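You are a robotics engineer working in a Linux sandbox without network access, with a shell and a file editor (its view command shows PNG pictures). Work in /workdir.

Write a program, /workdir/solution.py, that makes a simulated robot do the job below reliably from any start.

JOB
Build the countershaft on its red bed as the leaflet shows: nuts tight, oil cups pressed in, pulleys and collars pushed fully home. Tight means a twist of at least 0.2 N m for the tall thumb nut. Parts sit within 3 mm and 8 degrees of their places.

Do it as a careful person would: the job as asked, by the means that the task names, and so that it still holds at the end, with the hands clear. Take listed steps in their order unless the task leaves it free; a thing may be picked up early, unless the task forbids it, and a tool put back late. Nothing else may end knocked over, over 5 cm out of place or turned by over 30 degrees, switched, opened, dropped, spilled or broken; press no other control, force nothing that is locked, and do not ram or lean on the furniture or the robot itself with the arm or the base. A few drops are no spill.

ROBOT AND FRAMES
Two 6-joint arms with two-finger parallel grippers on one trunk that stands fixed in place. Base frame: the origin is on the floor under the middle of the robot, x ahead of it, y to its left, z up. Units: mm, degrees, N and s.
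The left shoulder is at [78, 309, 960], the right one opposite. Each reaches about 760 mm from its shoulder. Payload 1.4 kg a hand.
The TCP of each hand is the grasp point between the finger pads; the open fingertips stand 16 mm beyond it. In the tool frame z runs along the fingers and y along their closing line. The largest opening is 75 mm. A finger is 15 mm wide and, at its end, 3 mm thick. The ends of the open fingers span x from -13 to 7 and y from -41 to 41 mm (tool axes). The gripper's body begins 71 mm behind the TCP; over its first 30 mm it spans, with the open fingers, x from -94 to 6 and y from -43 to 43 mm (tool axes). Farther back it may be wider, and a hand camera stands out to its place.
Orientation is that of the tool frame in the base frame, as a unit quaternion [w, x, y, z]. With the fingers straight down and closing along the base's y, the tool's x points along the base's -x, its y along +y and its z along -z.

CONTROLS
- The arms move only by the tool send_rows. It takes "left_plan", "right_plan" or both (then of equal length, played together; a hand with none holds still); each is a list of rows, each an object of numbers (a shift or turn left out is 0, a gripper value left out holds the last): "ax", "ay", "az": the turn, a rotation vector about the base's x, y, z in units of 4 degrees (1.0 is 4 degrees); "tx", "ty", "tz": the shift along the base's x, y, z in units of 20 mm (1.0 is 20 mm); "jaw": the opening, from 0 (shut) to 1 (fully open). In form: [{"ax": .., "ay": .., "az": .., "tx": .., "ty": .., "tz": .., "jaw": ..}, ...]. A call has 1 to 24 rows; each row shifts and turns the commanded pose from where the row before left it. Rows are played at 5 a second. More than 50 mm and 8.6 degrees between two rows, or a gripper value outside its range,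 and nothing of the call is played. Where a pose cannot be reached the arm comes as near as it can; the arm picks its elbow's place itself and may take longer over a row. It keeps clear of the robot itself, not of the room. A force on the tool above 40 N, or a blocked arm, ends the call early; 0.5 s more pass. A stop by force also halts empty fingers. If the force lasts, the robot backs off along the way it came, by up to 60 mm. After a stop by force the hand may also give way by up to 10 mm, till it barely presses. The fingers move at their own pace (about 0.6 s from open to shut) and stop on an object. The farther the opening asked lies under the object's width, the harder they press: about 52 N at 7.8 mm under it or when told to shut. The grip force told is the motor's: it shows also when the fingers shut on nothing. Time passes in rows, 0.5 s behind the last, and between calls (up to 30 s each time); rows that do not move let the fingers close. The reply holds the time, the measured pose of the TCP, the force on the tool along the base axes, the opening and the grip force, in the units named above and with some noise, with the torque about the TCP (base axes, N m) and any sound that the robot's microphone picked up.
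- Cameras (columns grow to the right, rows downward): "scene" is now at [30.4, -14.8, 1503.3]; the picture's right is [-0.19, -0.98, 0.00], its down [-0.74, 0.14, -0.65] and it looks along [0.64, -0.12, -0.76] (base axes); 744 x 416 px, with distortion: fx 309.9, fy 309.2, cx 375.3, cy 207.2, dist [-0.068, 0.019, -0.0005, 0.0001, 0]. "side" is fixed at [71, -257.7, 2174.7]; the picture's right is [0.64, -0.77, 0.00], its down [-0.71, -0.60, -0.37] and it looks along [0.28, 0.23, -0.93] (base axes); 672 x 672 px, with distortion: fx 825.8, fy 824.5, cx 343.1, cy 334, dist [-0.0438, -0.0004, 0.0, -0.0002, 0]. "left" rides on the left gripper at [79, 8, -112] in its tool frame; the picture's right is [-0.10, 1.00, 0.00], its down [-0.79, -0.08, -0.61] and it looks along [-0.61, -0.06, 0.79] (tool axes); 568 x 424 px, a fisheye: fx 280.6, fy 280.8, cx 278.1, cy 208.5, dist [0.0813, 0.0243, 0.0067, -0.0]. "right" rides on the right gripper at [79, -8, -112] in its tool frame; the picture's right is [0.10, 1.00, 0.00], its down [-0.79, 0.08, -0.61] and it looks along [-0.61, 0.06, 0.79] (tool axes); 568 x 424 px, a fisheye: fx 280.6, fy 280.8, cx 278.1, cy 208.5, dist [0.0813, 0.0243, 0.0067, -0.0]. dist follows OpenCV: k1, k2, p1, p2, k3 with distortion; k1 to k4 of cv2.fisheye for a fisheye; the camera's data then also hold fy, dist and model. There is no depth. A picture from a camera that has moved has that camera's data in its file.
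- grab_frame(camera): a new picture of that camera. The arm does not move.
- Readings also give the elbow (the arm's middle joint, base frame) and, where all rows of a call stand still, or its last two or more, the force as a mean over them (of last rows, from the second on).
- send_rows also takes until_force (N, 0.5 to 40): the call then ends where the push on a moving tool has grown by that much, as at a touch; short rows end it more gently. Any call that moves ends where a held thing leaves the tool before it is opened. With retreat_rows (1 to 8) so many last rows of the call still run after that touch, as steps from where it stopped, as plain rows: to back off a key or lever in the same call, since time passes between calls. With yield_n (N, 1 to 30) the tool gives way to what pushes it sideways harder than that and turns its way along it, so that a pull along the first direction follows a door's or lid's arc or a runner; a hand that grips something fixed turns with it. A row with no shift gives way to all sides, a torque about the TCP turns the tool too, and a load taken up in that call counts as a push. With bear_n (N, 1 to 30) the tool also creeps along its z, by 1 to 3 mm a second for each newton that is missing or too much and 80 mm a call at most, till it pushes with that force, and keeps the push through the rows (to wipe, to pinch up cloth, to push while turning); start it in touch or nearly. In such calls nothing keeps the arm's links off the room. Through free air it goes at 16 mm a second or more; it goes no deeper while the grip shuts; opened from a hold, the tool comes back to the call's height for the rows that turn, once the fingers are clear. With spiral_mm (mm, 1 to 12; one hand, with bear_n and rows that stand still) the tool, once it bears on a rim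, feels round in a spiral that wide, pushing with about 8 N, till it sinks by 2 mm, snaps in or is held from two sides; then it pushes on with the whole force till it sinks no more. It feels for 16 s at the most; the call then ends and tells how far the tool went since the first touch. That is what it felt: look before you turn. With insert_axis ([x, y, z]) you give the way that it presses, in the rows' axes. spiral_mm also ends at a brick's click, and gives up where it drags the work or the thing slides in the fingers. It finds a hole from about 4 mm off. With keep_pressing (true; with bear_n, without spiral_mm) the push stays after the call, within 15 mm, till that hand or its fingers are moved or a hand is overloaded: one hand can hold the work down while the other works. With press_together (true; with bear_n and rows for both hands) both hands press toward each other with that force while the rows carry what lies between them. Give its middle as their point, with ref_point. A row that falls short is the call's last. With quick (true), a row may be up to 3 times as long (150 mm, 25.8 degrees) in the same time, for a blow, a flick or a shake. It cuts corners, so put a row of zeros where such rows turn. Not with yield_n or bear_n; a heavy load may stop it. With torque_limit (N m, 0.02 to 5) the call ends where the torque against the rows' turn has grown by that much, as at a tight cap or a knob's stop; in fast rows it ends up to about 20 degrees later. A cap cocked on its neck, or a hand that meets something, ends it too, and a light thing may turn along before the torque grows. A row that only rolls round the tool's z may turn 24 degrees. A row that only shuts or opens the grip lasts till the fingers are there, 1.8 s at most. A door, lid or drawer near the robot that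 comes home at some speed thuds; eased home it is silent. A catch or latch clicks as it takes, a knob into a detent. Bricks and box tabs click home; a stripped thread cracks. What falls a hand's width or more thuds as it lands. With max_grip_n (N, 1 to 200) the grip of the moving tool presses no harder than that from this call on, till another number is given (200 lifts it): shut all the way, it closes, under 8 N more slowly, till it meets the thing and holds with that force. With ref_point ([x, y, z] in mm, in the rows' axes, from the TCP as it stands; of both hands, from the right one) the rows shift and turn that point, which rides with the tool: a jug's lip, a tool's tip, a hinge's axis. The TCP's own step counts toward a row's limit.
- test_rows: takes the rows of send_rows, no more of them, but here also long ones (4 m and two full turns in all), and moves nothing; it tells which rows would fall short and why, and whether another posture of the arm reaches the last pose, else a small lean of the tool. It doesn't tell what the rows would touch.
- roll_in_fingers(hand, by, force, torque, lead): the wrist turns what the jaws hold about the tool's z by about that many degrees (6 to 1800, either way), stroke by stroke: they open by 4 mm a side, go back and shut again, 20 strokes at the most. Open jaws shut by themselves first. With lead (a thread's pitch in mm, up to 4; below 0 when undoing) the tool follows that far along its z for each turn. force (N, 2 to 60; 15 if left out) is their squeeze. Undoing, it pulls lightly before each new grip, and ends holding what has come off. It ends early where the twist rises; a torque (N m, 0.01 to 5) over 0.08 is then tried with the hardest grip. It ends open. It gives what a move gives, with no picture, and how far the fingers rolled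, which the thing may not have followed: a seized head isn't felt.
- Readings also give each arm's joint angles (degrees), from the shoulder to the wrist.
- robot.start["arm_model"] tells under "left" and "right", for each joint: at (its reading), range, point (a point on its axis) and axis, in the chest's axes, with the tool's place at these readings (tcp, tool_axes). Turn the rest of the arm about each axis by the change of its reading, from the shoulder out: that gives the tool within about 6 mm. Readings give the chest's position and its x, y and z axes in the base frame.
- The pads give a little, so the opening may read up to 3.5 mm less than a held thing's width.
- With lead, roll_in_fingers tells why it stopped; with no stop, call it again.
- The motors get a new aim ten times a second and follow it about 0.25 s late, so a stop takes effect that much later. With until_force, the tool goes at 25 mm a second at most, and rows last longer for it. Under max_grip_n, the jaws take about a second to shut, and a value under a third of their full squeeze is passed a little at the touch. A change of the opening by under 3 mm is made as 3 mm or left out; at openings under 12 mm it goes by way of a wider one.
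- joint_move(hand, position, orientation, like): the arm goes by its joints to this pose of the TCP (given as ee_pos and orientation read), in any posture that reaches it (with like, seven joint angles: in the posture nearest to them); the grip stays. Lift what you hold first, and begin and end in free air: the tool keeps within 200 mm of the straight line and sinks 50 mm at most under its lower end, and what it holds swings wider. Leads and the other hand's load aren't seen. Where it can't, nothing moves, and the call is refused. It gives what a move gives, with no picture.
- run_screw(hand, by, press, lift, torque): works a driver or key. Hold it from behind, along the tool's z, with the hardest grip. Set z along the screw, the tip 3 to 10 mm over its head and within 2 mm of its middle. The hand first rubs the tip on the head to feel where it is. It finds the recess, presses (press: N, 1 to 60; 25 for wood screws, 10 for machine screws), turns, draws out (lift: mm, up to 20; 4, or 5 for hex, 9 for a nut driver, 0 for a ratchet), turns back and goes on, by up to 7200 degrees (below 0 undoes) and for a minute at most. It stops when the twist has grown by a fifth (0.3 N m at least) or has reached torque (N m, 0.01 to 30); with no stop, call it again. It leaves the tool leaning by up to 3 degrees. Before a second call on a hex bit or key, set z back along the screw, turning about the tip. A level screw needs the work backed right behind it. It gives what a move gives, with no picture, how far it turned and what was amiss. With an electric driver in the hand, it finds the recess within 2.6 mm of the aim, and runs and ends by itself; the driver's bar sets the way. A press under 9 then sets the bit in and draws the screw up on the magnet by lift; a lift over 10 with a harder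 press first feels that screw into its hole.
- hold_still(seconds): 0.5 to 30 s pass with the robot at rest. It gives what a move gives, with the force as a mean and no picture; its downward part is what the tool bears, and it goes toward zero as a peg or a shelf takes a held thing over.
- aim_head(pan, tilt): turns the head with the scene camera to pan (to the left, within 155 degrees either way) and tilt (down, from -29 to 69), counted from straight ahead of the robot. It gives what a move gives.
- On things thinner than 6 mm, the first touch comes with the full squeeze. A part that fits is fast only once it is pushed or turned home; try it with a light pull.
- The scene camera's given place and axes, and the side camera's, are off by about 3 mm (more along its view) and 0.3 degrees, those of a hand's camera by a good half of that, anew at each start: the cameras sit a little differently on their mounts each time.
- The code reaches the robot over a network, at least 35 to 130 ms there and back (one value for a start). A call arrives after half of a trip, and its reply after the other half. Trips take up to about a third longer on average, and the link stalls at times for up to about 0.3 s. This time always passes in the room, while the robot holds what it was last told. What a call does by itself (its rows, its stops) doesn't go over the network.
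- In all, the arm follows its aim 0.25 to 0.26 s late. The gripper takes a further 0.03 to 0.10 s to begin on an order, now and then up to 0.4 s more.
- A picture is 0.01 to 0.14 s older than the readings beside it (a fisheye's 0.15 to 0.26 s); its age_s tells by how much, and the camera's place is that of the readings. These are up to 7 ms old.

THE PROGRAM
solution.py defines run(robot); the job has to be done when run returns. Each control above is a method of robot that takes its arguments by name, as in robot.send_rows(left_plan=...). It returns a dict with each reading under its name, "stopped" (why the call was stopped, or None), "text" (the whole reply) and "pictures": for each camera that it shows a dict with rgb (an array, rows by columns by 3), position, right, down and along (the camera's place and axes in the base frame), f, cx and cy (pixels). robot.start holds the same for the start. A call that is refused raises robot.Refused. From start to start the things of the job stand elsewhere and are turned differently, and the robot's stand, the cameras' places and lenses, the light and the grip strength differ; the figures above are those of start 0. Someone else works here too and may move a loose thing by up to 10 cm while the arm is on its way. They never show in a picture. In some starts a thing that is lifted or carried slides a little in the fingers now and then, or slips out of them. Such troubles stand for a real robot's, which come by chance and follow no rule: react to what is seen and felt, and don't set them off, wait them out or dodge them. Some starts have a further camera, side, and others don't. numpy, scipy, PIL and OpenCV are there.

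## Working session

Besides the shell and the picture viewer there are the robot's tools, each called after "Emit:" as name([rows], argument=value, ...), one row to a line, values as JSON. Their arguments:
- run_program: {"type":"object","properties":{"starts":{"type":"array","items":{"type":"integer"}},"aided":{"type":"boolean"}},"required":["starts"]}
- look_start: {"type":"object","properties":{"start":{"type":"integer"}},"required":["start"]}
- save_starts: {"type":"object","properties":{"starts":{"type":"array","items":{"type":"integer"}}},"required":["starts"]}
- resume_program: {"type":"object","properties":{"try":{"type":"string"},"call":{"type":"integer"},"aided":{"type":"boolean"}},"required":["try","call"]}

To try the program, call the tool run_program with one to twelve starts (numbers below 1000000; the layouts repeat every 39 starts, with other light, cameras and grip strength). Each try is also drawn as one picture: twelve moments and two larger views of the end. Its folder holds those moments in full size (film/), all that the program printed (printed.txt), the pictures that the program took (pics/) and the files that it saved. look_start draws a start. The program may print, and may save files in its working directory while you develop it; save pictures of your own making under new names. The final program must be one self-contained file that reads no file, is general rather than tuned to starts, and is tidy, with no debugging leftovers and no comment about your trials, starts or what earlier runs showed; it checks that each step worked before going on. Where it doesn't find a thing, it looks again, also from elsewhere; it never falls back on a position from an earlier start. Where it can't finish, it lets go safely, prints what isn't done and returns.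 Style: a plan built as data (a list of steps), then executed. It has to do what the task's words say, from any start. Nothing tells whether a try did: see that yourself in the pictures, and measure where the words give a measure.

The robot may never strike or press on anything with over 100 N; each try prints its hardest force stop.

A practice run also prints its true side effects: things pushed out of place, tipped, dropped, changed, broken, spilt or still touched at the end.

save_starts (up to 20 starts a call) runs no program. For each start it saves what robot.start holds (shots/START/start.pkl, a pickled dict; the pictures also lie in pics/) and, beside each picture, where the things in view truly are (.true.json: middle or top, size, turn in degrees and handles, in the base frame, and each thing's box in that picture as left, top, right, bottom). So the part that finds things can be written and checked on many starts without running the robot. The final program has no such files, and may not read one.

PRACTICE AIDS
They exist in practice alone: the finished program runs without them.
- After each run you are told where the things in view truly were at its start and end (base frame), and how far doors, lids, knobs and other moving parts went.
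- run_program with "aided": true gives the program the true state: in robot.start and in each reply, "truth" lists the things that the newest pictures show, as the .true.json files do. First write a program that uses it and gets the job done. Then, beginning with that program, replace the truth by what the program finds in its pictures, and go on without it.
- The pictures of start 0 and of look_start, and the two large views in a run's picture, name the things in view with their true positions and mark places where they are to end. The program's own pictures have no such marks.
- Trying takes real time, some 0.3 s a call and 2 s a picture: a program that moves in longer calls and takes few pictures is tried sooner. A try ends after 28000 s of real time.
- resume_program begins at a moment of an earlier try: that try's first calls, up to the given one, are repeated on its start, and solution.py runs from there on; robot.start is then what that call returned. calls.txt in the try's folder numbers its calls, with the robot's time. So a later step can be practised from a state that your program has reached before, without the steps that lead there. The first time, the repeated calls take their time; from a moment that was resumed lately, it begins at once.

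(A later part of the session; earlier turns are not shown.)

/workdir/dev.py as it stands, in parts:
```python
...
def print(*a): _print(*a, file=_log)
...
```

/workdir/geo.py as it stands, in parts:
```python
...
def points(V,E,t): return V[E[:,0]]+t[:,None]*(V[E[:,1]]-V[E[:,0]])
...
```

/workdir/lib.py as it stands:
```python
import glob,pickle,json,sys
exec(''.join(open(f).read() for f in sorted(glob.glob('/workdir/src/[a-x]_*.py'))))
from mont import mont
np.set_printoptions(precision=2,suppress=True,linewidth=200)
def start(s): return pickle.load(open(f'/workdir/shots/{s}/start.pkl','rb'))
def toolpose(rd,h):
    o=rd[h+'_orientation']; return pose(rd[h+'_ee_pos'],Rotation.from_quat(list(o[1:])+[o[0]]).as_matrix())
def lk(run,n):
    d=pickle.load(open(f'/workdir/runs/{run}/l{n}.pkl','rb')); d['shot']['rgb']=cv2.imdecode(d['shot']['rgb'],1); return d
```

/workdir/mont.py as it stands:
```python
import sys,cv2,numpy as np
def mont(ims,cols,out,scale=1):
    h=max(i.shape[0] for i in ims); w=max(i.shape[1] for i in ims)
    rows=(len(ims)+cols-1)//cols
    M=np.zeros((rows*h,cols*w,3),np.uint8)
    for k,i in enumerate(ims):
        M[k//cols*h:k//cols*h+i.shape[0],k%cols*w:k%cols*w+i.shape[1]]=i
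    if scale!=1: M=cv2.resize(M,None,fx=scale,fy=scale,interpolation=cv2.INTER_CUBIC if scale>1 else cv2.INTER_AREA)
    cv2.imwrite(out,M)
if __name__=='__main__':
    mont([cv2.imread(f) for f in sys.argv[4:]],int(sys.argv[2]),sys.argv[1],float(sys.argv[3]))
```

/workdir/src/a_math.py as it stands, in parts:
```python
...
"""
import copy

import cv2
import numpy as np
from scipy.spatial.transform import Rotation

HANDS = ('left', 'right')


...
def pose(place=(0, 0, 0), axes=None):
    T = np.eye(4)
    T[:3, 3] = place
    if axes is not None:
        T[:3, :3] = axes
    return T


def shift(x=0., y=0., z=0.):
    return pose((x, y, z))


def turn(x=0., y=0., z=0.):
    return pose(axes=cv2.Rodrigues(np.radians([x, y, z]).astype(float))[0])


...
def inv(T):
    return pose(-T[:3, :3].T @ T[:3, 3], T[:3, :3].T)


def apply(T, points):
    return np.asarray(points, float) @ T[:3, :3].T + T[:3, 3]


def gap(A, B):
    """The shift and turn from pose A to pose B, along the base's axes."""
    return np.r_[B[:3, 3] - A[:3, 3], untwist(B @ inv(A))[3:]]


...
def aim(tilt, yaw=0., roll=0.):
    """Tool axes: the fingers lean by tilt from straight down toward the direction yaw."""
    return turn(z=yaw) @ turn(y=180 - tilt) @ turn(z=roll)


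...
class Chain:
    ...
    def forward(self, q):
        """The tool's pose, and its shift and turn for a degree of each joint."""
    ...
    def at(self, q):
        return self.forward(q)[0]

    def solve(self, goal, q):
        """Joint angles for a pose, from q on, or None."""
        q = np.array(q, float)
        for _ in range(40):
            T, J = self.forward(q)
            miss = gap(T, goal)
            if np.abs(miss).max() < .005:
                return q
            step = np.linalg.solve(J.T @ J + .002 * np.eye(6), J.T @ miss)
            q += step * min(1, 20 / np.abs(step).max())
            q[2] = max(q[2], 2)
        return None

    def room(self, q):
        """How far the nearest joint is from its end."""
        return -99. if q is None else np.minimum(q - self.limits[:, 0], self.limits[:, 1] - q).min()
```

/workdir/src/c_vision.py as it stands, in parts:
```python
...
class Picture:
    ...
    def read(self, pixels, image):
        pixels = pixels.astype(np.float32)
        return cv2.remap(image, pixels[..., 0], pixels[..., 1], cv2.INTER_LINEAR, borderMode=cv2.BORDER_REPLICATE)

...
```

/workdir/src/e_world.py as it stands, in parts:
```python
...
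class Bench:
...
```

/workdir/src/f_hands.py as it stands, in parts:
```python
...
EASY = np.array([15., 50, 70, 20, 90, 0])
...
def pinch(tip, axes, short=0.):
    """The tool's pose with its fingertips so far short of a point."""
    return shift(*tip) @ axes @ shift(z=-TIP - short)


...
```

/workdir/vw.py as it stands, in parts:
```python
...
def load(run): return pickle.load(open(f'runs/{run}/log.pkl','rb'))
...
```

View /workdir/v/m.jpg

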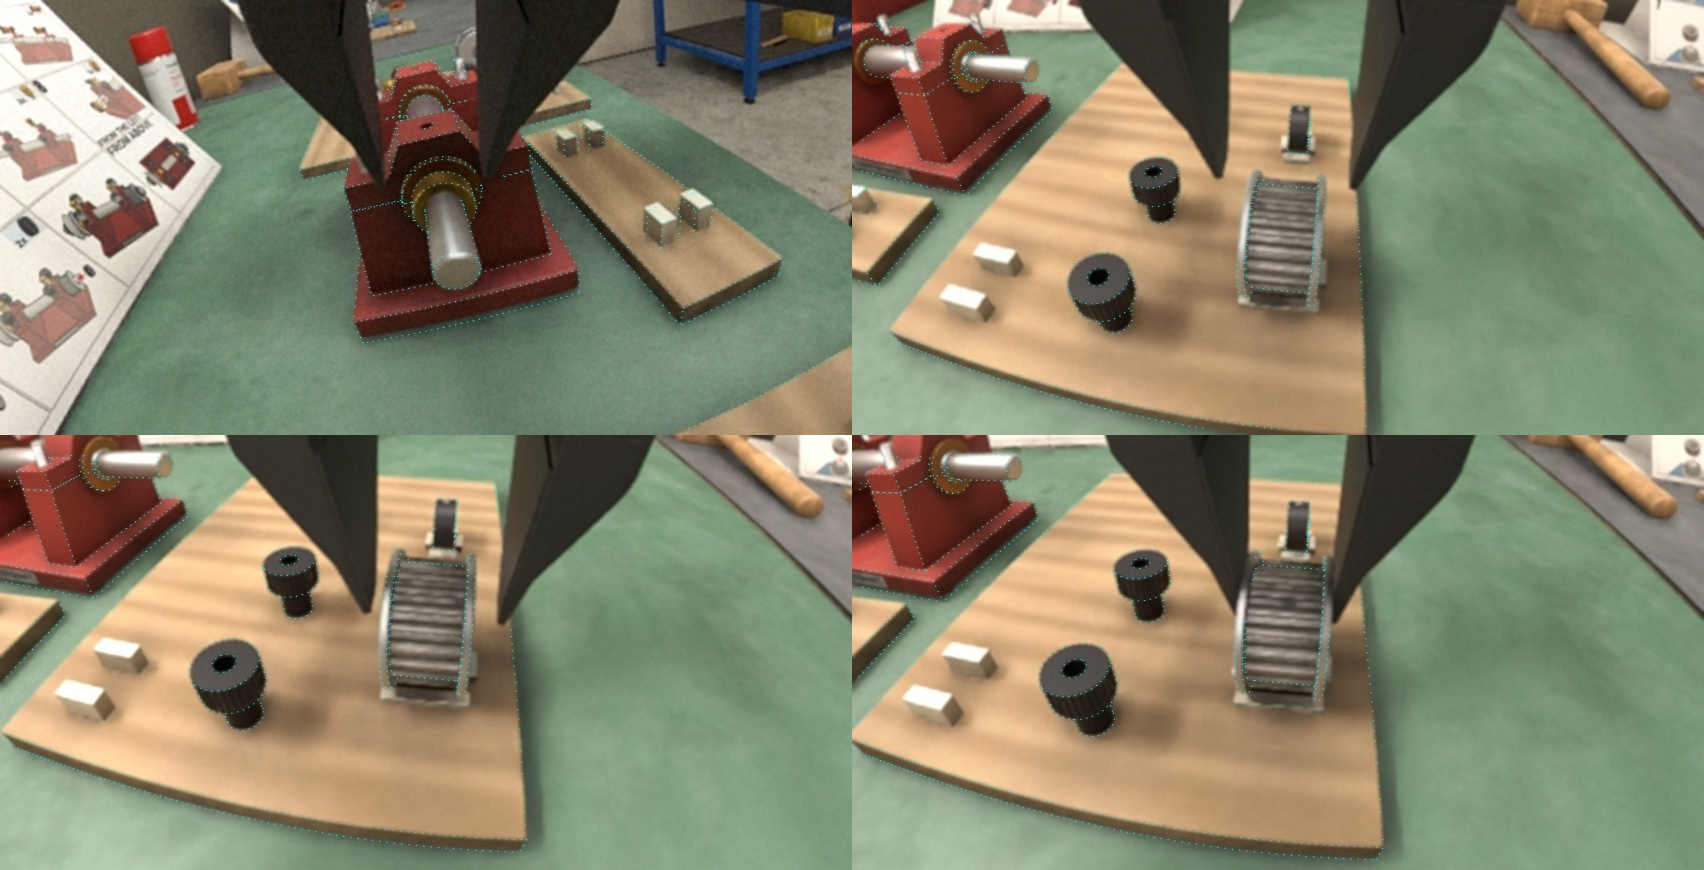

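```bash
cd /workdir; tail -8 runs/021_start0/log.txt; tail -8 runs/021_start0/calls.txt | cut -c1-200; tail -6 runs/022_start0/calls.txt | cut -c1-200; grep -n "stopped" runs/012_start0/printed.txt runs/012_start0/log.txt | head; tail -5 runs/012_start0/calls.txt | cut -c1-200; ls runs/021_start0/film runs/022_start0/pics | tail -20
```

```text
  look 64 c206 r m0.78 d [ 0.  -0.2  0.1  0.  -0.  -0.2] p 1.0
  take flanged pulley True [-1.  -0.5 -0.6 -0.1  0.   0.3] c 215
  look 65 c218 r m0.78 d [-0.3  0.1 -0.3 -0.   0.  -0. ] p 1.0
  opening 30.0 52.1 hold off [-0.7 -0.1  0.2 -0.5  0.  -0.1]
  lag [ 0.27 -1.67 -1.44  0.02 -0.39  0.15] pull [ 1.   -1.   -1.   -0.48 -1.    0.52] [-0.   -0.28 -0.18 -0.18  0.   -0.  ] [-0.2, 0.0, -3.7]
  look 66 c220 r m0.75 d [ 0.1 -0.  -0.7  0.1 -0.   0. ] p 1.0 held 0.64 [-0.  -0.1 -0.2  0.1 -0.   0.1]
   ! send_rows ['stopped in row 4 (right hand): the held thing left the tool; the commanded pose is now the measured one']
the right arm was stopped: stopped in row 4 (right hand): the held thing left the tool; the commanded pose is now the measured one
214 269.9 s send_rows
215 270.8 s send_rows
216 272.4 s send_rows
217 273.1 s send_rows
218 273.2 s grab_frame
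219 275.1 s send_rows
220 275.2 s grab_frame
221 277.0 s send_rows
235 296.3 s send_rows
236 297.2 s send_rows
237 298.8 s send_rows
238 299.6 s send_rows
239 299.6 s grab_frame
240 301.4 s send_rows
runs/012_start0/printed.txt:15:   ! send_rows ['heard: thud', 'stopped in row 7 (left hand): the held thing left the tool; the commanded pose is now the measured one']
runs/012_start0/printed.txt:31:    raise Trouble(f'the {self.hand} arm was stopped: {self.reply["stopped"]}')
runs/012_start0/printed.txt:32:<run_path>.Trouble: the left arm was stopped: stopped in row 7 (left hand): the held thing left the tool; the commanded pose is now the measured one
15 17.6 s send_rows
16 18.6 s send_rows
17 18.6 s grab_frame
18 21.2 s send_rows
19 23.6 s send_rows
250_left.json
250_left.png
252_left.json
252_left.png
254_left.json
254_left.png
256_left.json
256_left.png
258_left.json
258_left.png
260_left.json
260_left.png
265_left.json
265_left.png
268_right.json
268_right.png
270_right.json
270_right.png
277_right.json
277_right.pnggrep: runs/012_start0/log.txt: No such file or directory
```

View /workdir/runs/022_start0/film.png

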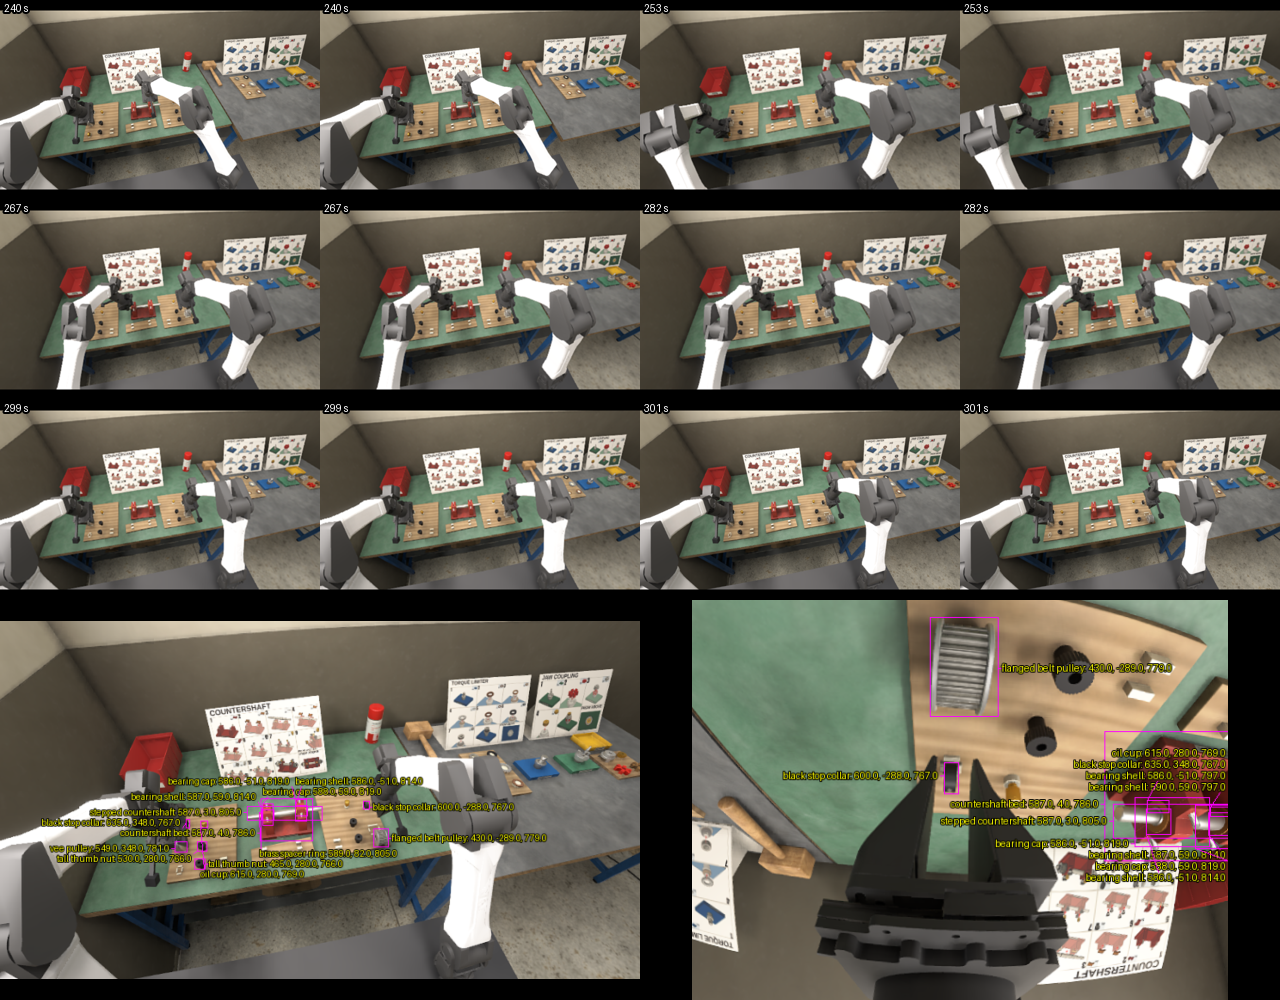

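```bash
cd /workdir; cat > off.py <<'E'
from lib import *
class Fake:
    def __init__(s,n): s.start=start(n); s.n=0
def truth_of(n):
    d=json.load(open(f'/workdir/shots/{n}/pics/000_scene.true.json')); return d['things'] if isinstance(d,dict) else d
BEDS=np.load('/workdir/beds.npy')
TRAYL=[]
for y, s in ((212, 1), (-152, -1)):
    TRAYL += [('lower shell', 465, y, 773.9), ('upper shell', 530, y, 752), ('cap', 615, y, 752), ('nut', 465, y + 68 * s, 752), ('nut', 530, y + 68 * s, 752), ('oil cup', 615, y + 68 * s, 754)]
TRAYL += [('spacer', 464.5, 348, 765.2), ('vee pulley', 550.6, 348, 781), ('collar', 635.5, 348, 766.4), ('flanged pulley', 499.2, -288, 778.8), ('collar', 600.3, -288, 766.4)]
E
python3 -c "
from off import *
print(BEDS[:3]); b=Bench(Fake(0)); a=b.arms['left']; print(a.chain.limits, a.chain.points, a.chain.axes, a.chain.tool, b.arms['right'].chain.limits)
print(np.round(BEDS,0).astype(int).tolist())
"
```

```text
[[587.   4.  -2.]
 [637.  26.  21.]
 [620.  20.   6.]]
[[-148.  173.]
 [ -88.  118.]
 [   2.  175.]
 [ -88.   88.]
 [   2.  178.]
 [-118.  118.]] [[  60.12  299.98  919.1 ]
 [  77.72  309.37  960.  ]
 [  98.43  320.46 1223.  ]
 [ 320.78  439.47 1227.2 ]
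 [ 355.88  458.26 1153.4 ]
 [ 321.18  439.77 1117.9 ]] [[ 0.    0.   -1.  ]
 [-0.47  0.88  0.  ]
 [-0.47  0.88  0.  ]
 [-0.47  0.88  0.  ]
 [ 0.88  0.47  0.  ]
 [-0.   -0.    1.  ]] [[ -1.    -0.     0.   277.68]
 [ -0.     1.     0.   439.99]
 [ -0.     0.    -1.   986.8 ]
 [  0.     0.     0.     1.  ]] [[-148.  173.]
 [ -88.  118.]
 [   2.  175.]
 [ -88.   88.]
 [   2.  178.]
 [-118.  118.]]
[[587, 4, -2], [637, 26, 21], [620, 20, 6], [610, 10, 5], [601, 6, 9], [632, 40, -29], [634, 42, 5], [629, 14, -20], [620, 14, -1], [624, 5, -1], [631, 16, 0], [598, 58, 0], [637, 33, -4], [596, 41, -1], [588, 6, -3], [625, 55, -11], [621, 56, 16], [586, 58, -2], [640, 45, -32], [634, 50, -7], [628, -1, 9], [620, 52, 11], [634, 41, -19], [609, 7, 7], [608, 14, -13], [630, 35, 29], [606, 48, 8], [600, 21, -3], [614, 16, 10], [591, 31, 2], [594, 62, 7], [599, 59, -8], [617, 5, -14], [626, 14, -19], [588, 4, -5], [633, 19, 5], [616, 11, -15], [639, 15, 16], [615, 1, -6]]
```

```bash
cd /workdir; cat > t.py <<'E'
from off import *
b=Bench(Fake(0))
def rimhold(s,f,flip): return pinch((0,1,0),turn(y=f)@aim(s,-90,180*flip),-5)
def marg(a,T):
    q=a.body.solve(T,EASY)
    return -99 if q is None else min(a.chain.room(q),q[2]-20)
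for n in (0,1,5,7,18,22,25,37,16,33):
    x,y,w=BEDS[n]; B=shift(x,y,740)@turn(z=w); out=[]
    for a in b.arms.values():
        end=lambda y:B@turn(z=90-90*a.side)@shift(0,y,66)
        for s,flip in ((45,0),(30,0),(20,1),(0,1)):
            r=[(min(marg(a,end(yy)@rimhold(s,f*a.side,flip)) for yy in (85,150)),f) for f in range(0,-91,-10)]
            good=[f for m,f in r if m>12]
            out.append('%3.0f %s'%(max(r)[0],(good[0],good[-1]) if good else '-')); out[-1]=out[-1].ljust(15)
    print('%2d'%n,*out)
for k,x,y,z in TRAYL[12:]:
    a=b.arms['left' if y>0 else 'right']; T=shift(x,y,z)@turn(z=90-90*a.side)
    for s,flip in ((45,0),(30,0),(20,1),(0,1)):
        print(k,s,flip,[round(min(marg(a,shift(z=h)@T@rimhold(s,f*a.side,flip)) for h in (0,70))) for f in range(20,-51,-10)])
E
python3 t.py
```

```text
 0  33 (-10, -70)   38 (-10, -70)   23 (-10, -70)   20 (-10, -70)   40 (0, -70)     43 (-10, -70)   21 (-10, -70)   17 (-60, -70) 
 1  58 (0, -70)     60 (-10, -70)   13 (-70, -70)   13 (-80, -80)   22 (-60, -90)   25 (-40, -90)   33 (-50, -90)   30 (-40, -90) 
 5  11 -            19 (-80, -90)   32 (-60, -90)   39 (-40, -90)   67 (0, -70)     64 (-10, -80)    9 -             2 -          
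 7  20 (-70, -90)   24 (-40, -80)   37 (-40, -90)   33 (-30, -80)   61 (0, -70)     62 (-10, -70)   12 -            13 (-80, -80) 
18   8 -            22 (-80, -90)    9 -            40 (-50, -90)   66 (0, -70)     62 (-10, -80)   13 (-80, -80)    5 -          
22  19 (-80, -90)   24 (-40, -80)   37 (-40, -90)   34 (-30, -80)   62 (0, -70)     60 (-10, -80)   11 -            13 (-80, -80) 
25  65 (0, -60)     68 (0, -70)      9 -             9 -            19 (-80, -90)   23 (-60, -90)   32 (-60, -90)   36 (-50, -90) 
37  55 (0, -70)     55 (-10, -70)   16 (-70, -70)   13 (-80, -80)   25 (-40, -90)   27 (-40, -90)   31 (-40, -90)   27 (-30, -90) 
16  51 (0, -70)     53 (0, -70)     17 (-60, -70)   12 -            26 (-40, -90)   28 (-30, -80)   28 (-40, -90)   25 (-30, -80) 
33  21 (-70, -90)   25 (-30, -80)   36 (-40, -90)   32 (-30, -80)   60 (0, -70)     62 (-10, -70)   12 (-70, -70)   14 (-80, -80) 
spacer 45 0 [-20, -2, 2, -1, -4, -6, -8, -8]
spacer 30 0 [-10, 8, 12, 11, 10, 9, 9, 10]
spacer 20 1 [-7, 10, 26, 40, 52, 53, 49, 43]
spacer 0 1 [-2, 16, 32, 42, 42, 42, 37, 30]
vee pulley 45 0 [-99, -99, -99, 4, 2, 1, 1, 2]
vee pulley 30 0 [-99, -99, 0, 14, 13, 13, 14, 15]
vee pulley 20 1 [-99, -99, -2, 24, 43, 48, 47, 45]
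vee pulley 0 1 [-99, -99, 10, 32, 40, 39, 39, 38]
collar 45 0 [-99, -99, -99, -99, -99, 6, 6, 7]
collar 30 0 [-99, -99, -99, -99, 16, 16, 16, 17]
collar 20 1 [-99, -99, -99, -99, -99, 37, 44, 42]
collar 0 1 [-99, -99, -99, -99, 29, 37, 37, 36]
flanged pulley 45 0 [-99, -2, 13, 12, 11, 11, 11, 12]
flanged pulley 30 0 [-99, 4, 22, 22, 22, 22, 22, 22]
flanged pulley 20 1 [-99, 6, 24, 40, 41, 41, 41, 40]
flanged pulley 0 1 [-99, 7, 25, 33, 33, 33, 32, 32]
collar 45 0 [-99, -99, -99, 10, 15, 15, 15, 16]
collar 30 0 [-99, -99, -99, 21, 23, 23, 23, 24]
collar 20 1 [-99, -99, -99, 19, 39, 39, 38, 37]
collar 0 1 [-99, -99, -99, 25, 32, 32, 31, 31]
```

```bash
cd /workdir; cp -r src src_v1; python3 - <<'E'
import re
p='src/a_math.py'; s=open(p).read()
s=s.replace('''import copy

import cv2
import numpy as np
from scipy.spatial.transform import Rotation
''','''import copy
import functools

import cv2
import numpy as np
from scipy import ndimage
from scipy.spatial.transform import Rotation
''')
old=s[s.index('    def solve(self, goal, q):'):]
new='''    def angles(self, goals):
        """Joint angles for an array of poses, to about a degree. Out of reach, the elbow's is 0."""
        up, side, fore, roll = -self.axes[0], self.axes[1], self.axes[4], self.axes[5]
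        base = inv(pose(self.points[0], np.c_[np.cross(side, up), side, up]))
        wrist = self.points[5] + roll * ((self.points[4] - self.points[5]) @ roll)
        shoulder, *links = np.diff(apply(base, [*self.points[:4], wrist]) @ [1, 0, 1j])
        before, after = np.c_[fore, side, np.cross(fore, side)], np.c_[fore, np.cross(roll, fore), roll]
        change = base @ goals.reshape(-1, 4, 4) @ inv(self.tool)
        x, y, z = (change @ [*wrist, 1]).T[:3]
        yaw = np.arctan2(y, x)
        R = (base[:3, :3] @ before).T @ Rotation.from_euler('z', -yaw[:, None]).as_matrix() @ change[:, :3, :3] @ after
        pitch, swing = np.arctan2(R[:, 0, 2], R[:, 2, 2]), np.arcsin(side @ roll) - np.arcsin(R[:, 1, 2].clip(-1, 1))
        span = np.hypot(x, y) + 1j * z - links[2] * np.exp(-1j * pitch) - shoulder
        upper, lower, far = abs(links[0]), abs(links[1]), np.abs(span)
        arm = upper * span / far * np.exp(1j * np.arccos(((upper ** 2 + far ** 2 - lower ** 2) / (2 * upper * far)).clip(-1, 1)))
        first, second = np.angle(links[0] / arm), np.angle(links[1] / (span - arm))
        q = self.rest + np.degrees([-yaw, first, second - first, pitch - second, swing, np.arctan2(R[:, 1, 0], R[:, 1, 1])]).T
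        middle = self.limits.mean(1)
        return ((q - middle + 180) % 360 - 180 + middle).reshape(*goals.shape[:-2], 6)

    def solve(self, goal, q=None):
        """Exact joint angles for a pose, or None."""
        q = self.angles(goal) if q is None else np.array(q, float)
        for _ in range(40):
            T, J = self.forward(q)
            miss = gap(T, goal)
            if np.abs(miss).max() < .005:
                return q
            step = np.linalg.solve(J.T @ J + .002 * np.eye(6), J.T @ miss)
            q += step * min(1, 20 / np.abs(step).max())
            q[2] = max(q[2], 2)
        return None

    def room(self, q):
        """How far the nearest joint is from its end."""
        return np.minimum(q - self.limits[:, 0], self.limits[:, 1] - q).min(-1)

    def ease(self, goals):
        """How well poses are reached: 0 if with room to spare, less if barely, -99 if not."""
        q = self.angles(goals)
        spare = np.minimum(self.room(q) - 14, (q[..., 2] - 50) * .4)
        return np.where(spare > -10, np.minimum(spare, 0) / 3, -99)
'''
s=s.replace(old,new); open(p,'w').write(s)
E
cat > t.py <<'E'
from off import *
import time
for n in (0,5):
  b=Bench(Fake(n))
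  for a in b.arms.values():
    rng=np.random.default_rng(0); Q=rng.uniform([-60,0,20,-80,10,-110],[60,80,120,80,170,110],(300,6))
    G=np.array([a.body.at(q) for q in Q]); t=time.time(); R=a.body.angles(G); print(time.time()-t, np.percentile(np.abs(R-Q),[50,95,100],axis=0).round(2).tolist())
    print(a.body.angles(shift(900,0,800)@aim(30)), a.body.ease(shift(900,0,800)@aim(30)))
E
python3 t.py
```

```text
0.0007801055908203125 [[0.0, 0.0, 0.01, 0.0, 0.0, 0.0], [0.01, 0.02, 0.04, 0.02, 0.0, 0.01], [0.03, 0.05, 0.11, 0.05, 0.02, 0.03]]
[20.61 84.91 13.75 52.82 99.87 18.21] -99.0
0.0005078315734863281 [[180.0, 129.58, 15.29, 87.42, 80.34, 180.0], [180.01, 213.46, 35.76, 219.43, 152.36, 180.01], [180.04, 242.13, 43.49, 241.8, 158.77, 180.03]]
[-159.36  -87.13   13.76  -80.12   80.14 -161.81] -99.0
0.0005786418914794922 [[0.0, 0.01, 0.01, 0.01, 0.0, 0.0], [0.01, 0.04, 0.08, 0.04, 0.01, 0.02], [0.04, 0.08, 0.17, 0.08, 0.03, 0.04]]
[20.61 84.91 13.77 52.81 99.87 18.21] -99.0
0.0004961490631103516 [[180.0, 129.54, 15.32, 87.4, 80.34, 180.0], [180.01, 213.4, 35.77, 219.42, 152.35, 180.01], [180.01, 242.07, 45.35, 241.78, 158.77, 180.02]]
[-159.36  -87.12   13.78  -80.14   80.14 -161.81] -99.0
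```

```bash
cd /workdir; python3 -c "
from off import *
b=Bench(Fake(0)); a=b.arms['right']; print(a.chain.points, a.chain.axes, a.chain.rest, b.arms['left'].chain.rest)"
```

```text
[[  59.88 -300.02  919.1 ]
 [  75.68 -312.23  960.  ]
 [  91.67 -324.74 1223.2 ]
 [ 290.81 -479.52 1227.  ]
 [ 322.3  -503.93 1153.2 ]
 [ 290.91 -480.22 1117.7 ]] [[ 0.    0.    1.  ]
 [ 0.61  0.79  0.  ]
 [ 0.61  0.79  0.  ]
 [ 0.61  0.79  0.  ]
 [-0.79  0.61 -0.  ]
 [-0.   -0.01 -1.  ]] [-37.83   4.4   98.49  76.83  90.71 -37.78] [-28.18   5.09  97.69  76.94  90.07 -27.92]
```

```bash
cd /workdir; python3 - <<'E'
p='src/a_math.py'; s=open(p).read()
s=s.replace('''        up, side, fore, roll = -self.axes[0], self.axes[1], self.axes[4], self.axes[5]
''','''        mirror = np.where([1, 0, 0, 0, 1, 1], -np.sign(self.axes[0, 2]), 1)
        down, side, _, _, fore, roll = self.axes * mirror[:, None]
''').replace("np.c_[np.cross(side, up), side, up]","np.c_[np.cross(down, side), side, -down]")
s=s.replace('''        q = self.rest + np.degrees([-yaw, first, second - first, pitch - second, swing, np.arctan2(R[:, 1, 0], R[:, 1, 1])]).T
''','''        turns = [-yaw, first, second - first, pitch - second, swing, np.arctan2(R[:, 1, 0], R[:, 1, 1])]
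        q = self.rest + mirror * np.degrees(turns).T
''')
open(p,'w').write(s)
E
python3 t.py; python3 - <<'E'
import cv2
from mont import mont
a=cv2.imread('/workdir/runs/022_start0/o75.jpg'); b=cv2.imread('/workdir/runs/022_start0/o59.jpg'); c=cv2.imread('/workdir/runs/022_start0/o60.jpg');d=cv2.imread('/workdir/runs/022_start0/o63.jpg')
mont([a,b,c,d],2,'/workdir/v/m.jpg',.55)
E
```

```text
0.0011320114135742188 [[0.0, 0.0, 0.01, 0.0, 0.0, 0.0], [0.01, 0.02, 0.04, 0.02, 0.0, 0.01], [0.03, 0.05, 0.11, 0.05, 0.02, 0.03]]
[20.61 84.91 13.75 52.82 99.87 18.21] -99.0
0.0007567405700683594 [[0.0, 0.01, 0.02, 0.01, 0.0, 0.0], [0.01, 0.06, 0.12, 0.07, 0.01, 0.01], [0.04, 0.14, 0.29, 0.18, 0.03, 0.03]]
[20.64 84.91 13.76 52.8  99.85 18.19] -99.0
0.0007226467132568359 [[0.0, 0.01, 0.01, 0.01, 0.0, 0.0], [0.01, 0.04, 0.08, 0.04, 0.01, 0.02], [0.04, 0.08, 0.17, 0.08, 0.03, 0.04]]
[20.61 84.91 13.77 52.81 99.87 18.21] -99.0
0.0007195472717285156 [[0.0, 0.01, 0.01, 0.0, 0.0, 0.0], [0.01, 0.03, 0.07, 0.03, 0.01, 0.01], [0.04, 0.07, 0.15, 0.06, 0.03, 0.04]]
[20.64 84.9  13.78 52.81 99.85 18.19] -99.0
```

View /workdir/v/m.jpg

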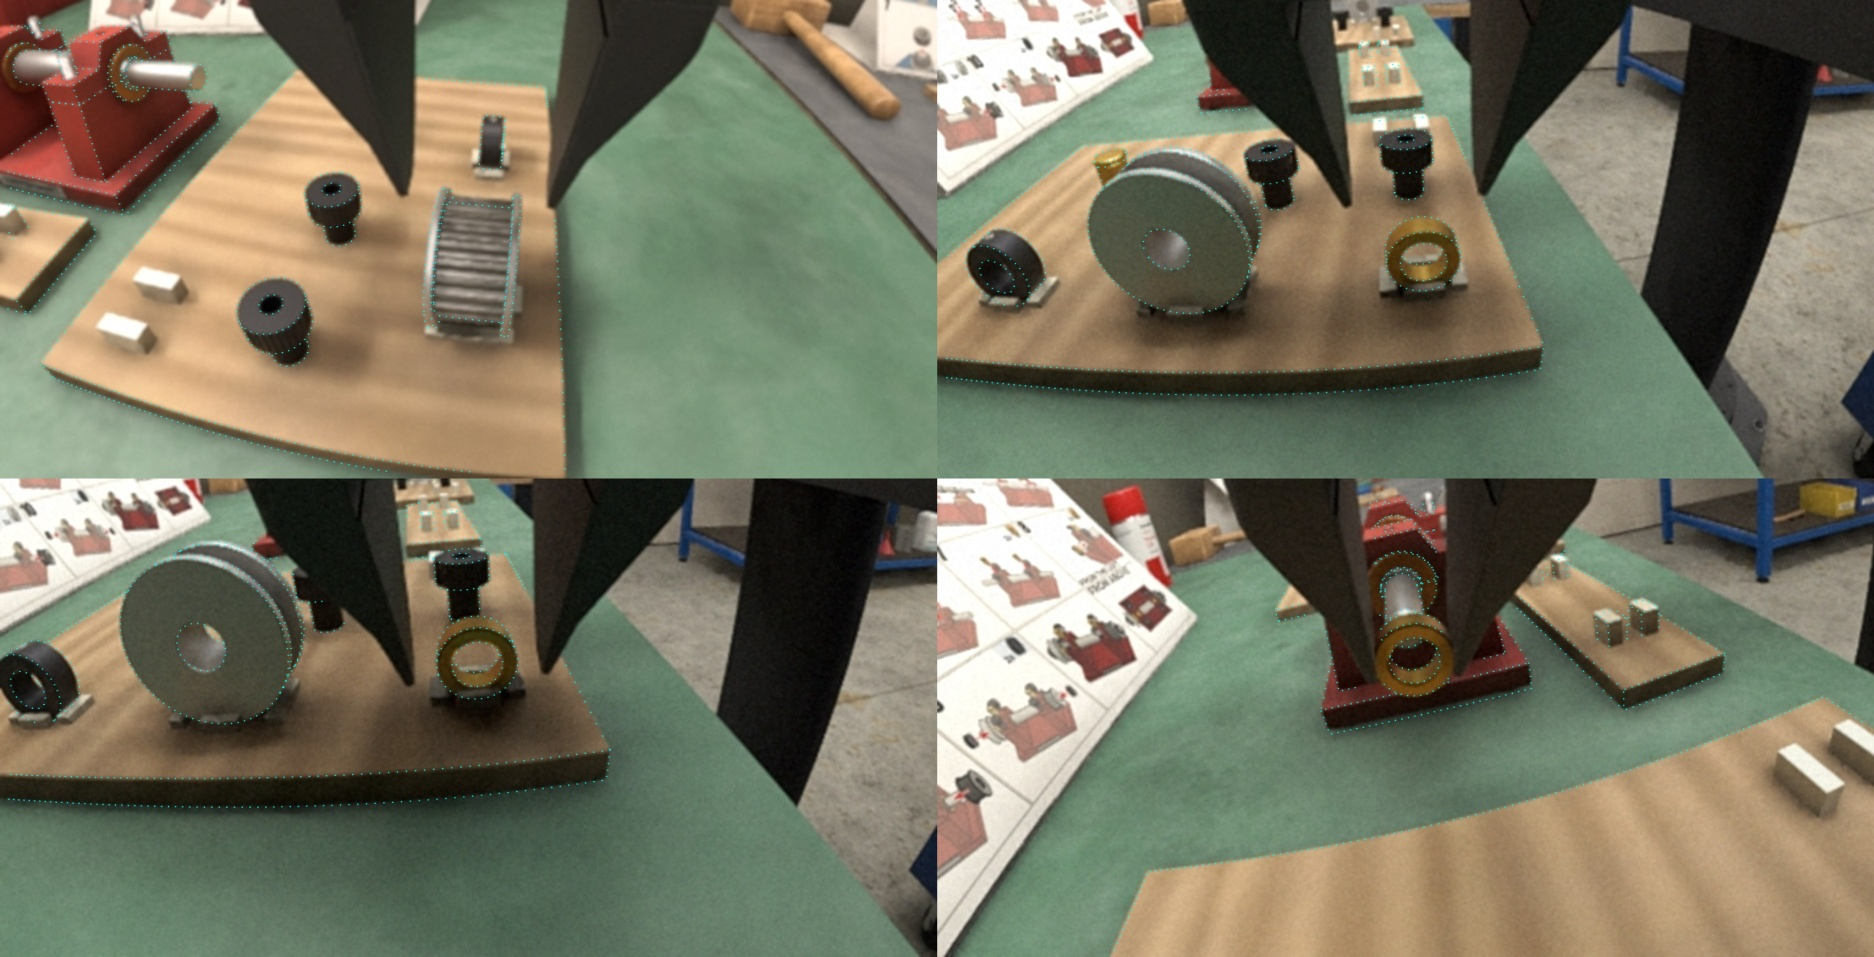

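```bash
cd /workdir; for r in 016 017 019 020; do echo "=== $r"; awk '/^def run\(robot\)/{f=1} f' runs/${r}_start0/solution.py | tail -32; done; grep -v "look" runs/017_start0/log.txt | cut -c1-170 | head -50
```

```text
=== 016
def run(robot):
    t0=time.time(); b=restore(robot,'/workdir/runs/015_start0/cap.ck'); a=b.arms['left']
    p=find(b,'nut',1); stud=lambda z:b.bed.T@shift(-30,55,z)
    t,lo,hi=sweep(a,stud(85)); print(t,lo,hi)
    KINDS['nut'].holds=[(0,turn(z=hi)@pinch((3,0,19.5),aim(t)))]
    a,hold=choose_hold(b,[a],p,stud(85),(0,0,20)); take(b,a,p,hold)
    try: peck(b,a,lambda:stud(86),-UP,6,force=4,tries=3)
    except Trouble as e: print(e)
    checkpoint(b,'nut0')
    def where(): return untwist(inv(stud(0))@a.tool@a.grip)
    def arc_(z,A,B,force):
        N=stud(z); n=int(abs(A-B)/7.5)+1
        goals=[N@turn(z=th)@pinch((3,0,19.5),aim(t)) for th in np.linspace(A,B,n+1)[1:]]
        path=[a.joints]
        for g in goals: path.append(a.body.solve(g,path[-1]))
        o=a.lead(path); o=[x+np.degrees(a.body.forward(q)[1][2])*-force/1000/a.STIFFNESS for x,q in zip(o,path[1:])]
        a.send(o+o[-1:]*2)
        print('  arc',A,B,'off',untwist(inv(N@turn(z=B))@a.tool@inv(pinch((3,0,19.5),aim(t)))),'lag',a.order-a.q,a.reply['left_torque'],a.opening)
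    z=where()[2]; a.load=0
    arc_(z,hi,lo,4); p.slack=np.array([.5,.5,.5,1,1,0]); b.look(a); print('nut at',where()); z=where()[2]
    a.jaws(36); p.T=a.tool@a.grip; a.held=None; b.things.append(p); p.slack=np.array([.5,.5,1,1,1,0])
    for k in range(6):
        arc_(z,lo,hi,0); b.look(a); w=untwist(inv(stud(0))@p.T); print('nut at',w,p.match); z=w[2]
        a.jaws(0,15); arc_(z,hi,lo,2); a.jaws(36)
    checkpoint(b,'nut1')
=== 017
def run(robot):
    t0=time.time(); b=restore(robot,'/workdir/runs/016_start0/nut1.ck'); a=b.arms['left']
    stud=lambda z:b.bed.T@shift(-30,55,z); p=[t for t in b.things if t.kind=='nut' and t.place[2]>800][0]
    t,lo,hi=30,-72.5,27.5; p.T=stud(83.3); p.slack=np.array([.05,.05,1,0,0,0])
    def tq():
        T,J=a.body.forward(a.q); w=np.linalg.solve(np.vstack([np.degrees(J[:3])/1000,J[3:]]).T,(a.order-a.q)*a.STIFFNESS)
        return 'tz %.2f roll %.2f'%(w[5]+np.cross(T[:3,3]-stud(100)[:3,3],w[:3])[2]/1000,(a.order-a.q)[5]),w[:3],a.reply['left_torque'],a.reply['left_finger_force']
    def arc_(z,A,B,force,say=True):
        N=stud(z); n=int(abs(A-B)/7.5)+1
        goals=[N@turn(z=th)@pinch((3,0,19.5),aim(t)) for th in np.linspace(A,B,n+1)[1:]]
        path=[a.joints]
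        for g in goals: path.append(a.body.solve(g,path[-1]))
        o=a.lead(path); o=[x+np.degrees(a.body.forward(q)[1][2])*-force/1000/a.STIFFNESS for x,q in zip(o,path[1:])]
        a.send(o+o[-1:]*2)
        if say: print('  arc',B,'off',untwist(inv(N@turn(z=B))@a.tool@inv(pinch((3,0,19.5),aim(t)))),*tq())
    z=83.3
    for k in range(19):
        arc_(z,lo,hi,0,False); z-=.347
        if k%4==0 or k>12: b.look(a); w=untwist(inv(stud(0))@p.T); print('nut at',w[:3],p.match); z=w[2]
        a.jaws(0,10); arc_(z,hi,lo,0,k>10); a.jaws(36)
    arc_(z,lo,hi,0,False); b.look(a); print('nut at',untwist(inv(stud(0))@p.T)[:3])
    checkpoint(b,'nut2')
    a.jaws(0,200)
    for th in np.arange(hi,lo,-4.): arc_(z,th,th-4,0)
    a.jaws(36); b.look(a); print('nut at',untwist(inv(stud(0))@p.T)[:3])
=== 019
def run(robot):
    r=robot.start; P=lambda r:np.r_[r['left_ee_pos'],np.array(r['left_orientation'])*100]
    r=robot.send_rows(left_plan=[dict(ty=-.5,az=.5)]*3); p=P(r)
    for v in (.004,.0004,.006,.014):
        for k in range(6): r=robot.send_rows(left_plan=[dict(ty=-v,az=v)]*24)
        _print(v,v*20*144,v*4*144,P(r)-p); p=P(r)
    for v in (.104,.106):
        for k in range(3): r=robot.send_rows(left_plan=[dict(ty=v),dict(ty=-.1)]*12+[])
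        _print(v,(v-.1)*20*36,P(r)-p); p=P(r)
    _print(robot.test_rows(left_plan=[dict(ty=.1234,az=.1234)])['text'][:600])
=== 020
def run(robot):
    b=restore(robot,'/workdir/runs/015_start0/cap.ck'); resync(b); a=b.arms['left']
    p=find(b,'oil cup',1); seat=lambda:b.bed.T@shift(0,55,82)
    a,hold=choose_hold(b,[a],p,seat(),(0,0,30)); take(b,a,p,hold)
    try: peck(b,a,seat,-UP,10,force=4,tries=4)
    except Trouble as e: print(e)
    checkpoint(b,'cup0'); base=a.eased; p.slack=np.array([.2,.2,1,.5,.5,0])
    for F in (4,8,12,16,20,25,30):
        o=base+a.strain(-F*UP,(a.tool@a.grip)[:3,3]); a.send([(a.order+o)/2,o,o,o]); b.look(a)
        print(F,untwist(inv(seat())@a.tool@a.grip),a.reply['left_force'],truth(b,a,'cup'))
    a.send([(a.order+base)/2,base,base]); let_go(b,a,seat()); print(truth(b,a,'cup'))
nut at [ 0.    0.01 82.94] 0.6361719156914115
nut at [-0.02  0.09 81.56] 0.6543825244364577
nut at [-0.05  0.06 80.09] 0.6731599352879444
  arc -72.5 off [-0.43  0.02 -5.29 -0.04  0.04 -0.06] tz -3.25 roll -0.27 [ 40.   -11.77   8.94] [-0.01, 0.05, -0.01] 12.6
nut at [ 0.01  0.07 78.72] 0.7266731830475386
  arc -72.5 off [-1.49  0.16 -6.71  0.2   0.26  0.32] tz -5.15 roll -0.59 [ 63.81 -19.13  13.96] [0.02, 0.08, 0.01] 11.6
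nut at [ 0.    0.04 78.36] 0.6958601366365077
  arc -72.5 off [ 1.54  0.09 -4.41  0.04 -0.48 -0.04] tz -4.05 roll -0.46 [ 49.65 -14.64  10.95] [-0.04, 0.08, 0.0] 13.9
nut at [ 0.06  0.03 78.07] 0.6982702469128103
  arc -72.5 off [-0.77  0.66 -1.76  0.19 -0.17  0.32] tz -4.50 roll -0.60 [ 55.07 -16.57  11.37] [0.0, 0.1, 0.06] 8.0
nut at [ 0.07  0.03 77.85] 0.7026837966269198
  arc -72.5 off [-9.05  0.58 -4.13  0.04  1.29  1.  ] tz -5.59 roll -0.64 [ 68.87 -21.33  13.89] [0.0, 0.04, 0.06] 10.0
nut at [ 0.06  0.07 77.84] 0.7184961530839579
  arc -72.5 off [-10.26   1.21  -6.35  -0.56   1.31   1.12] tz -3.57 roll -0.61 [ 42.6  -13.35   8.86] [-0.03, 0.09, 0.11] 9.4
nut at [-0.02  0.06 77.81] 0.6870505631245032
  arc -72.5 off [-9.52  0.31 -4.72 -0.54  1.39  1.05] tz -3.25 roll -0.66 [ 38.98 -12.05   7.72] [0.03, 0.04, 0.08] 10.3
nut at [ 0.01  0.12 77.8 ] 0.6869399224156838
  arc -72.5 off [-6.55  0.1  -6.28 -0.23  1.28  0.87] tz -3.41 roll -0.76 [ 41.19 -12.34   8.65] [0.01, 0.03, 0.01] 8.0
nut at [-0.12  0.06 77.8 ]
CHECKPOINT nut2 call 376 clock 602.2
  arc 23.5 off [ 0.86  0.3  -2.84 -0.44 -0.4   1.28] tz 0.59 roll -1.65 [10.04 -6.69  4.95] [-0.22, 0.01, 0.14] 51.8
  arc 19.5 off [ 0.93 -0.08 -3.05 -0.68 -0.77  1.44] tz 1.67 roll -1.83 [ 26.68 -14.98   8.73] [-0.08, -0.05, 0.2] 52.2
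  arc 15.5 off [ 1.25 -0.07 -2.99 -0.55 -0.67  1.6 ] tz 0.39 roll -1.95 [11.86 -5.51  5.31] [-0.07, -0.07, 0.24] 52.2
  arc 11.5 off [ 1.51 -0.18 -2.93 -0.41 -0.58  1.96] tz -0.75 roll -2.29 [-3.02  3.85  1.97] [-0.09, -0.01, 0.26] 51.8
  arc 7.5 off [ 1.09 -0.16 -3.01 -0.51 -0.82  1.74] tz 0.31 roll -2.07 [13.76 -6.1   5.73] [0.05, 0.01, 0.28] 51.8
  arc 3.5 off [ 1.01  0.13 -2.82 -0.48 -0.31  1.43] tz -0.45 roll -1.76 [-1.26  2.08  2.39] [-0.05, 0.01, 0.22] 52.5
  arc -0.5 off [ 0.83 -0.03 -2.8  -0.48 -0.64  1.53] tz -0.01 roll -1.86 [ 9.86 -3.8   4.8 ] [-0.05, 0.01, 0.24] 51.8
  arc -4.5 off [ 0.57  0.04 -2.66 -0.41 -0.19  1.64] tz -0.12 roll -1.98 [ 8.68 -3.12  5.88] [-0.08, 0.08, 0.25] 52.0
  arc -8.5 off [ 1.26 -0.08 -2.64 -0.55 -0.35  2.03] tz -0.64 roll -2.36 [-4.5   4.1   1.79] [-0.03, 0.02, 0.35] 51.9
  arc -12.5 off [ 1.61 -0.16 -2.59 -0.62 -0.32  2.47] tz -0.78 roll -2.78 [-8.65  6.38  0.99] [-0.05, 0.04, 0.35] 52.0
  arc -16.5 off [ 1.04 -0.15 -2.49 -0.36 -0.36  1.88] tz -0.54 roll -2.20 [-2.61  3.2   2.48] [-0.07, -0.03, 0.25] 51.9
  arc -20.5 off [ 0.66 -0.13 -2.45 -0.33 -0.14  1.58] tz -0.41 roll -1.92 [ 6.27 -1.31  5.36] [-0.06, 0.05, 0.2] 51.5
  arc -24.5 off [ 0.68 -0.02 -2.39 -0.14 -0.09  1.28] tz -0.41 roll -1.60 [ 4.88 -0.57  5.06] [-0.08, 0.04, 0.15] 52.1
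  arc -28.5 off [ 0.77 -0.07 -2.56 -0.46 -0.14  1.31] tz -0.44 roll -1.70 [ 6.05 -1.35  5.41] [-0.04, 0.04, 0.23] 52.1
  arc -32.5 off [ 1.11  0.03 -2.38 -0.22 -0.32  1.82] tz -0.70 roll -2.15 [11.72 -3.17  6.54] [0.01, 0.07, 0.32] 52.3
  arc -36.5 off [ 1.63  0.01 -2.43 -0.45 -0.5   1.95] tz -1.08 roll -2.36 [24.74 -8.73  4.89] [-0.01, 0.03, 0.3] 52.0
  arc -40.5 off [ 1.17  0.01 -2.45 -0.21 -0.43  1.93] tz -1.37 roll -2.31 [28.94 -9.94  5.63] [-0.11, 0.07, 0.26] 51.2
  arc -44.5 off [ 0.6   0.27 -2.8  -0.21 -0.23  1.28] tz -1.30 roll -1.65 [24.79 -8.36  4.85] [0.01, 0.05, 0.24] 52.1
  arc -48.5 off [ 0.51  0.18 -2.6  -0.29 -0.09  1.77] tz -1.46 roll -2.15 [22.96 -7.06  4.43] [-0.05, 0.1, 0.26] 51.8
  arc -52.5 off [ 0.84  0.28 -2.58 -0.2  -0.45  1.8 ] tz -2.36 roll -2.23 [ 37.5  -12.21   7.45] [-0.03, 0.15, 0.29] 51.9
  arc -56.5 off [ 1.03  0.3  -2.2  -0.16 -0.41  2.06] tz -2.77 roll -2.52 [ 40.06 -12.48   7.96] [0.03, 0.13, 0.35] 51.7
  arc -60.5 off [ 0.76  0.31 -2.29 -0.19 -0.03  1.95] tz -2.31 roll -2.40 [29.34 -8.22  5.81] [0.07, 0.09, 0.27] 51.9
  arc -64.5 off [ 0.36  0.34 -2.2  -0.12 -0.24  1.76] tz -3.59 roll -2.22 [ 46.18 -13.83   9.32] [0.02, 0.13, 0.28] 52.2
  arc -68.5 off [ 0.41  0.45 -2.17  0.01 -0.08  1.29] tz -3.55 roll -1.74 [ 43.76 -12.68   8.94] [-0.04, 0.19, 0.14] 51.3
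  arc -72.5 off [ 0.66  0.5  -2.15 -0.04 -0.17  0.98] tz -3.83 roll -1.45 [ 45.12 -12.87   9.45] [-0.02, 0.19, 0.14] 52.2
nut at [ 0.01 -0.09 77.96]
```

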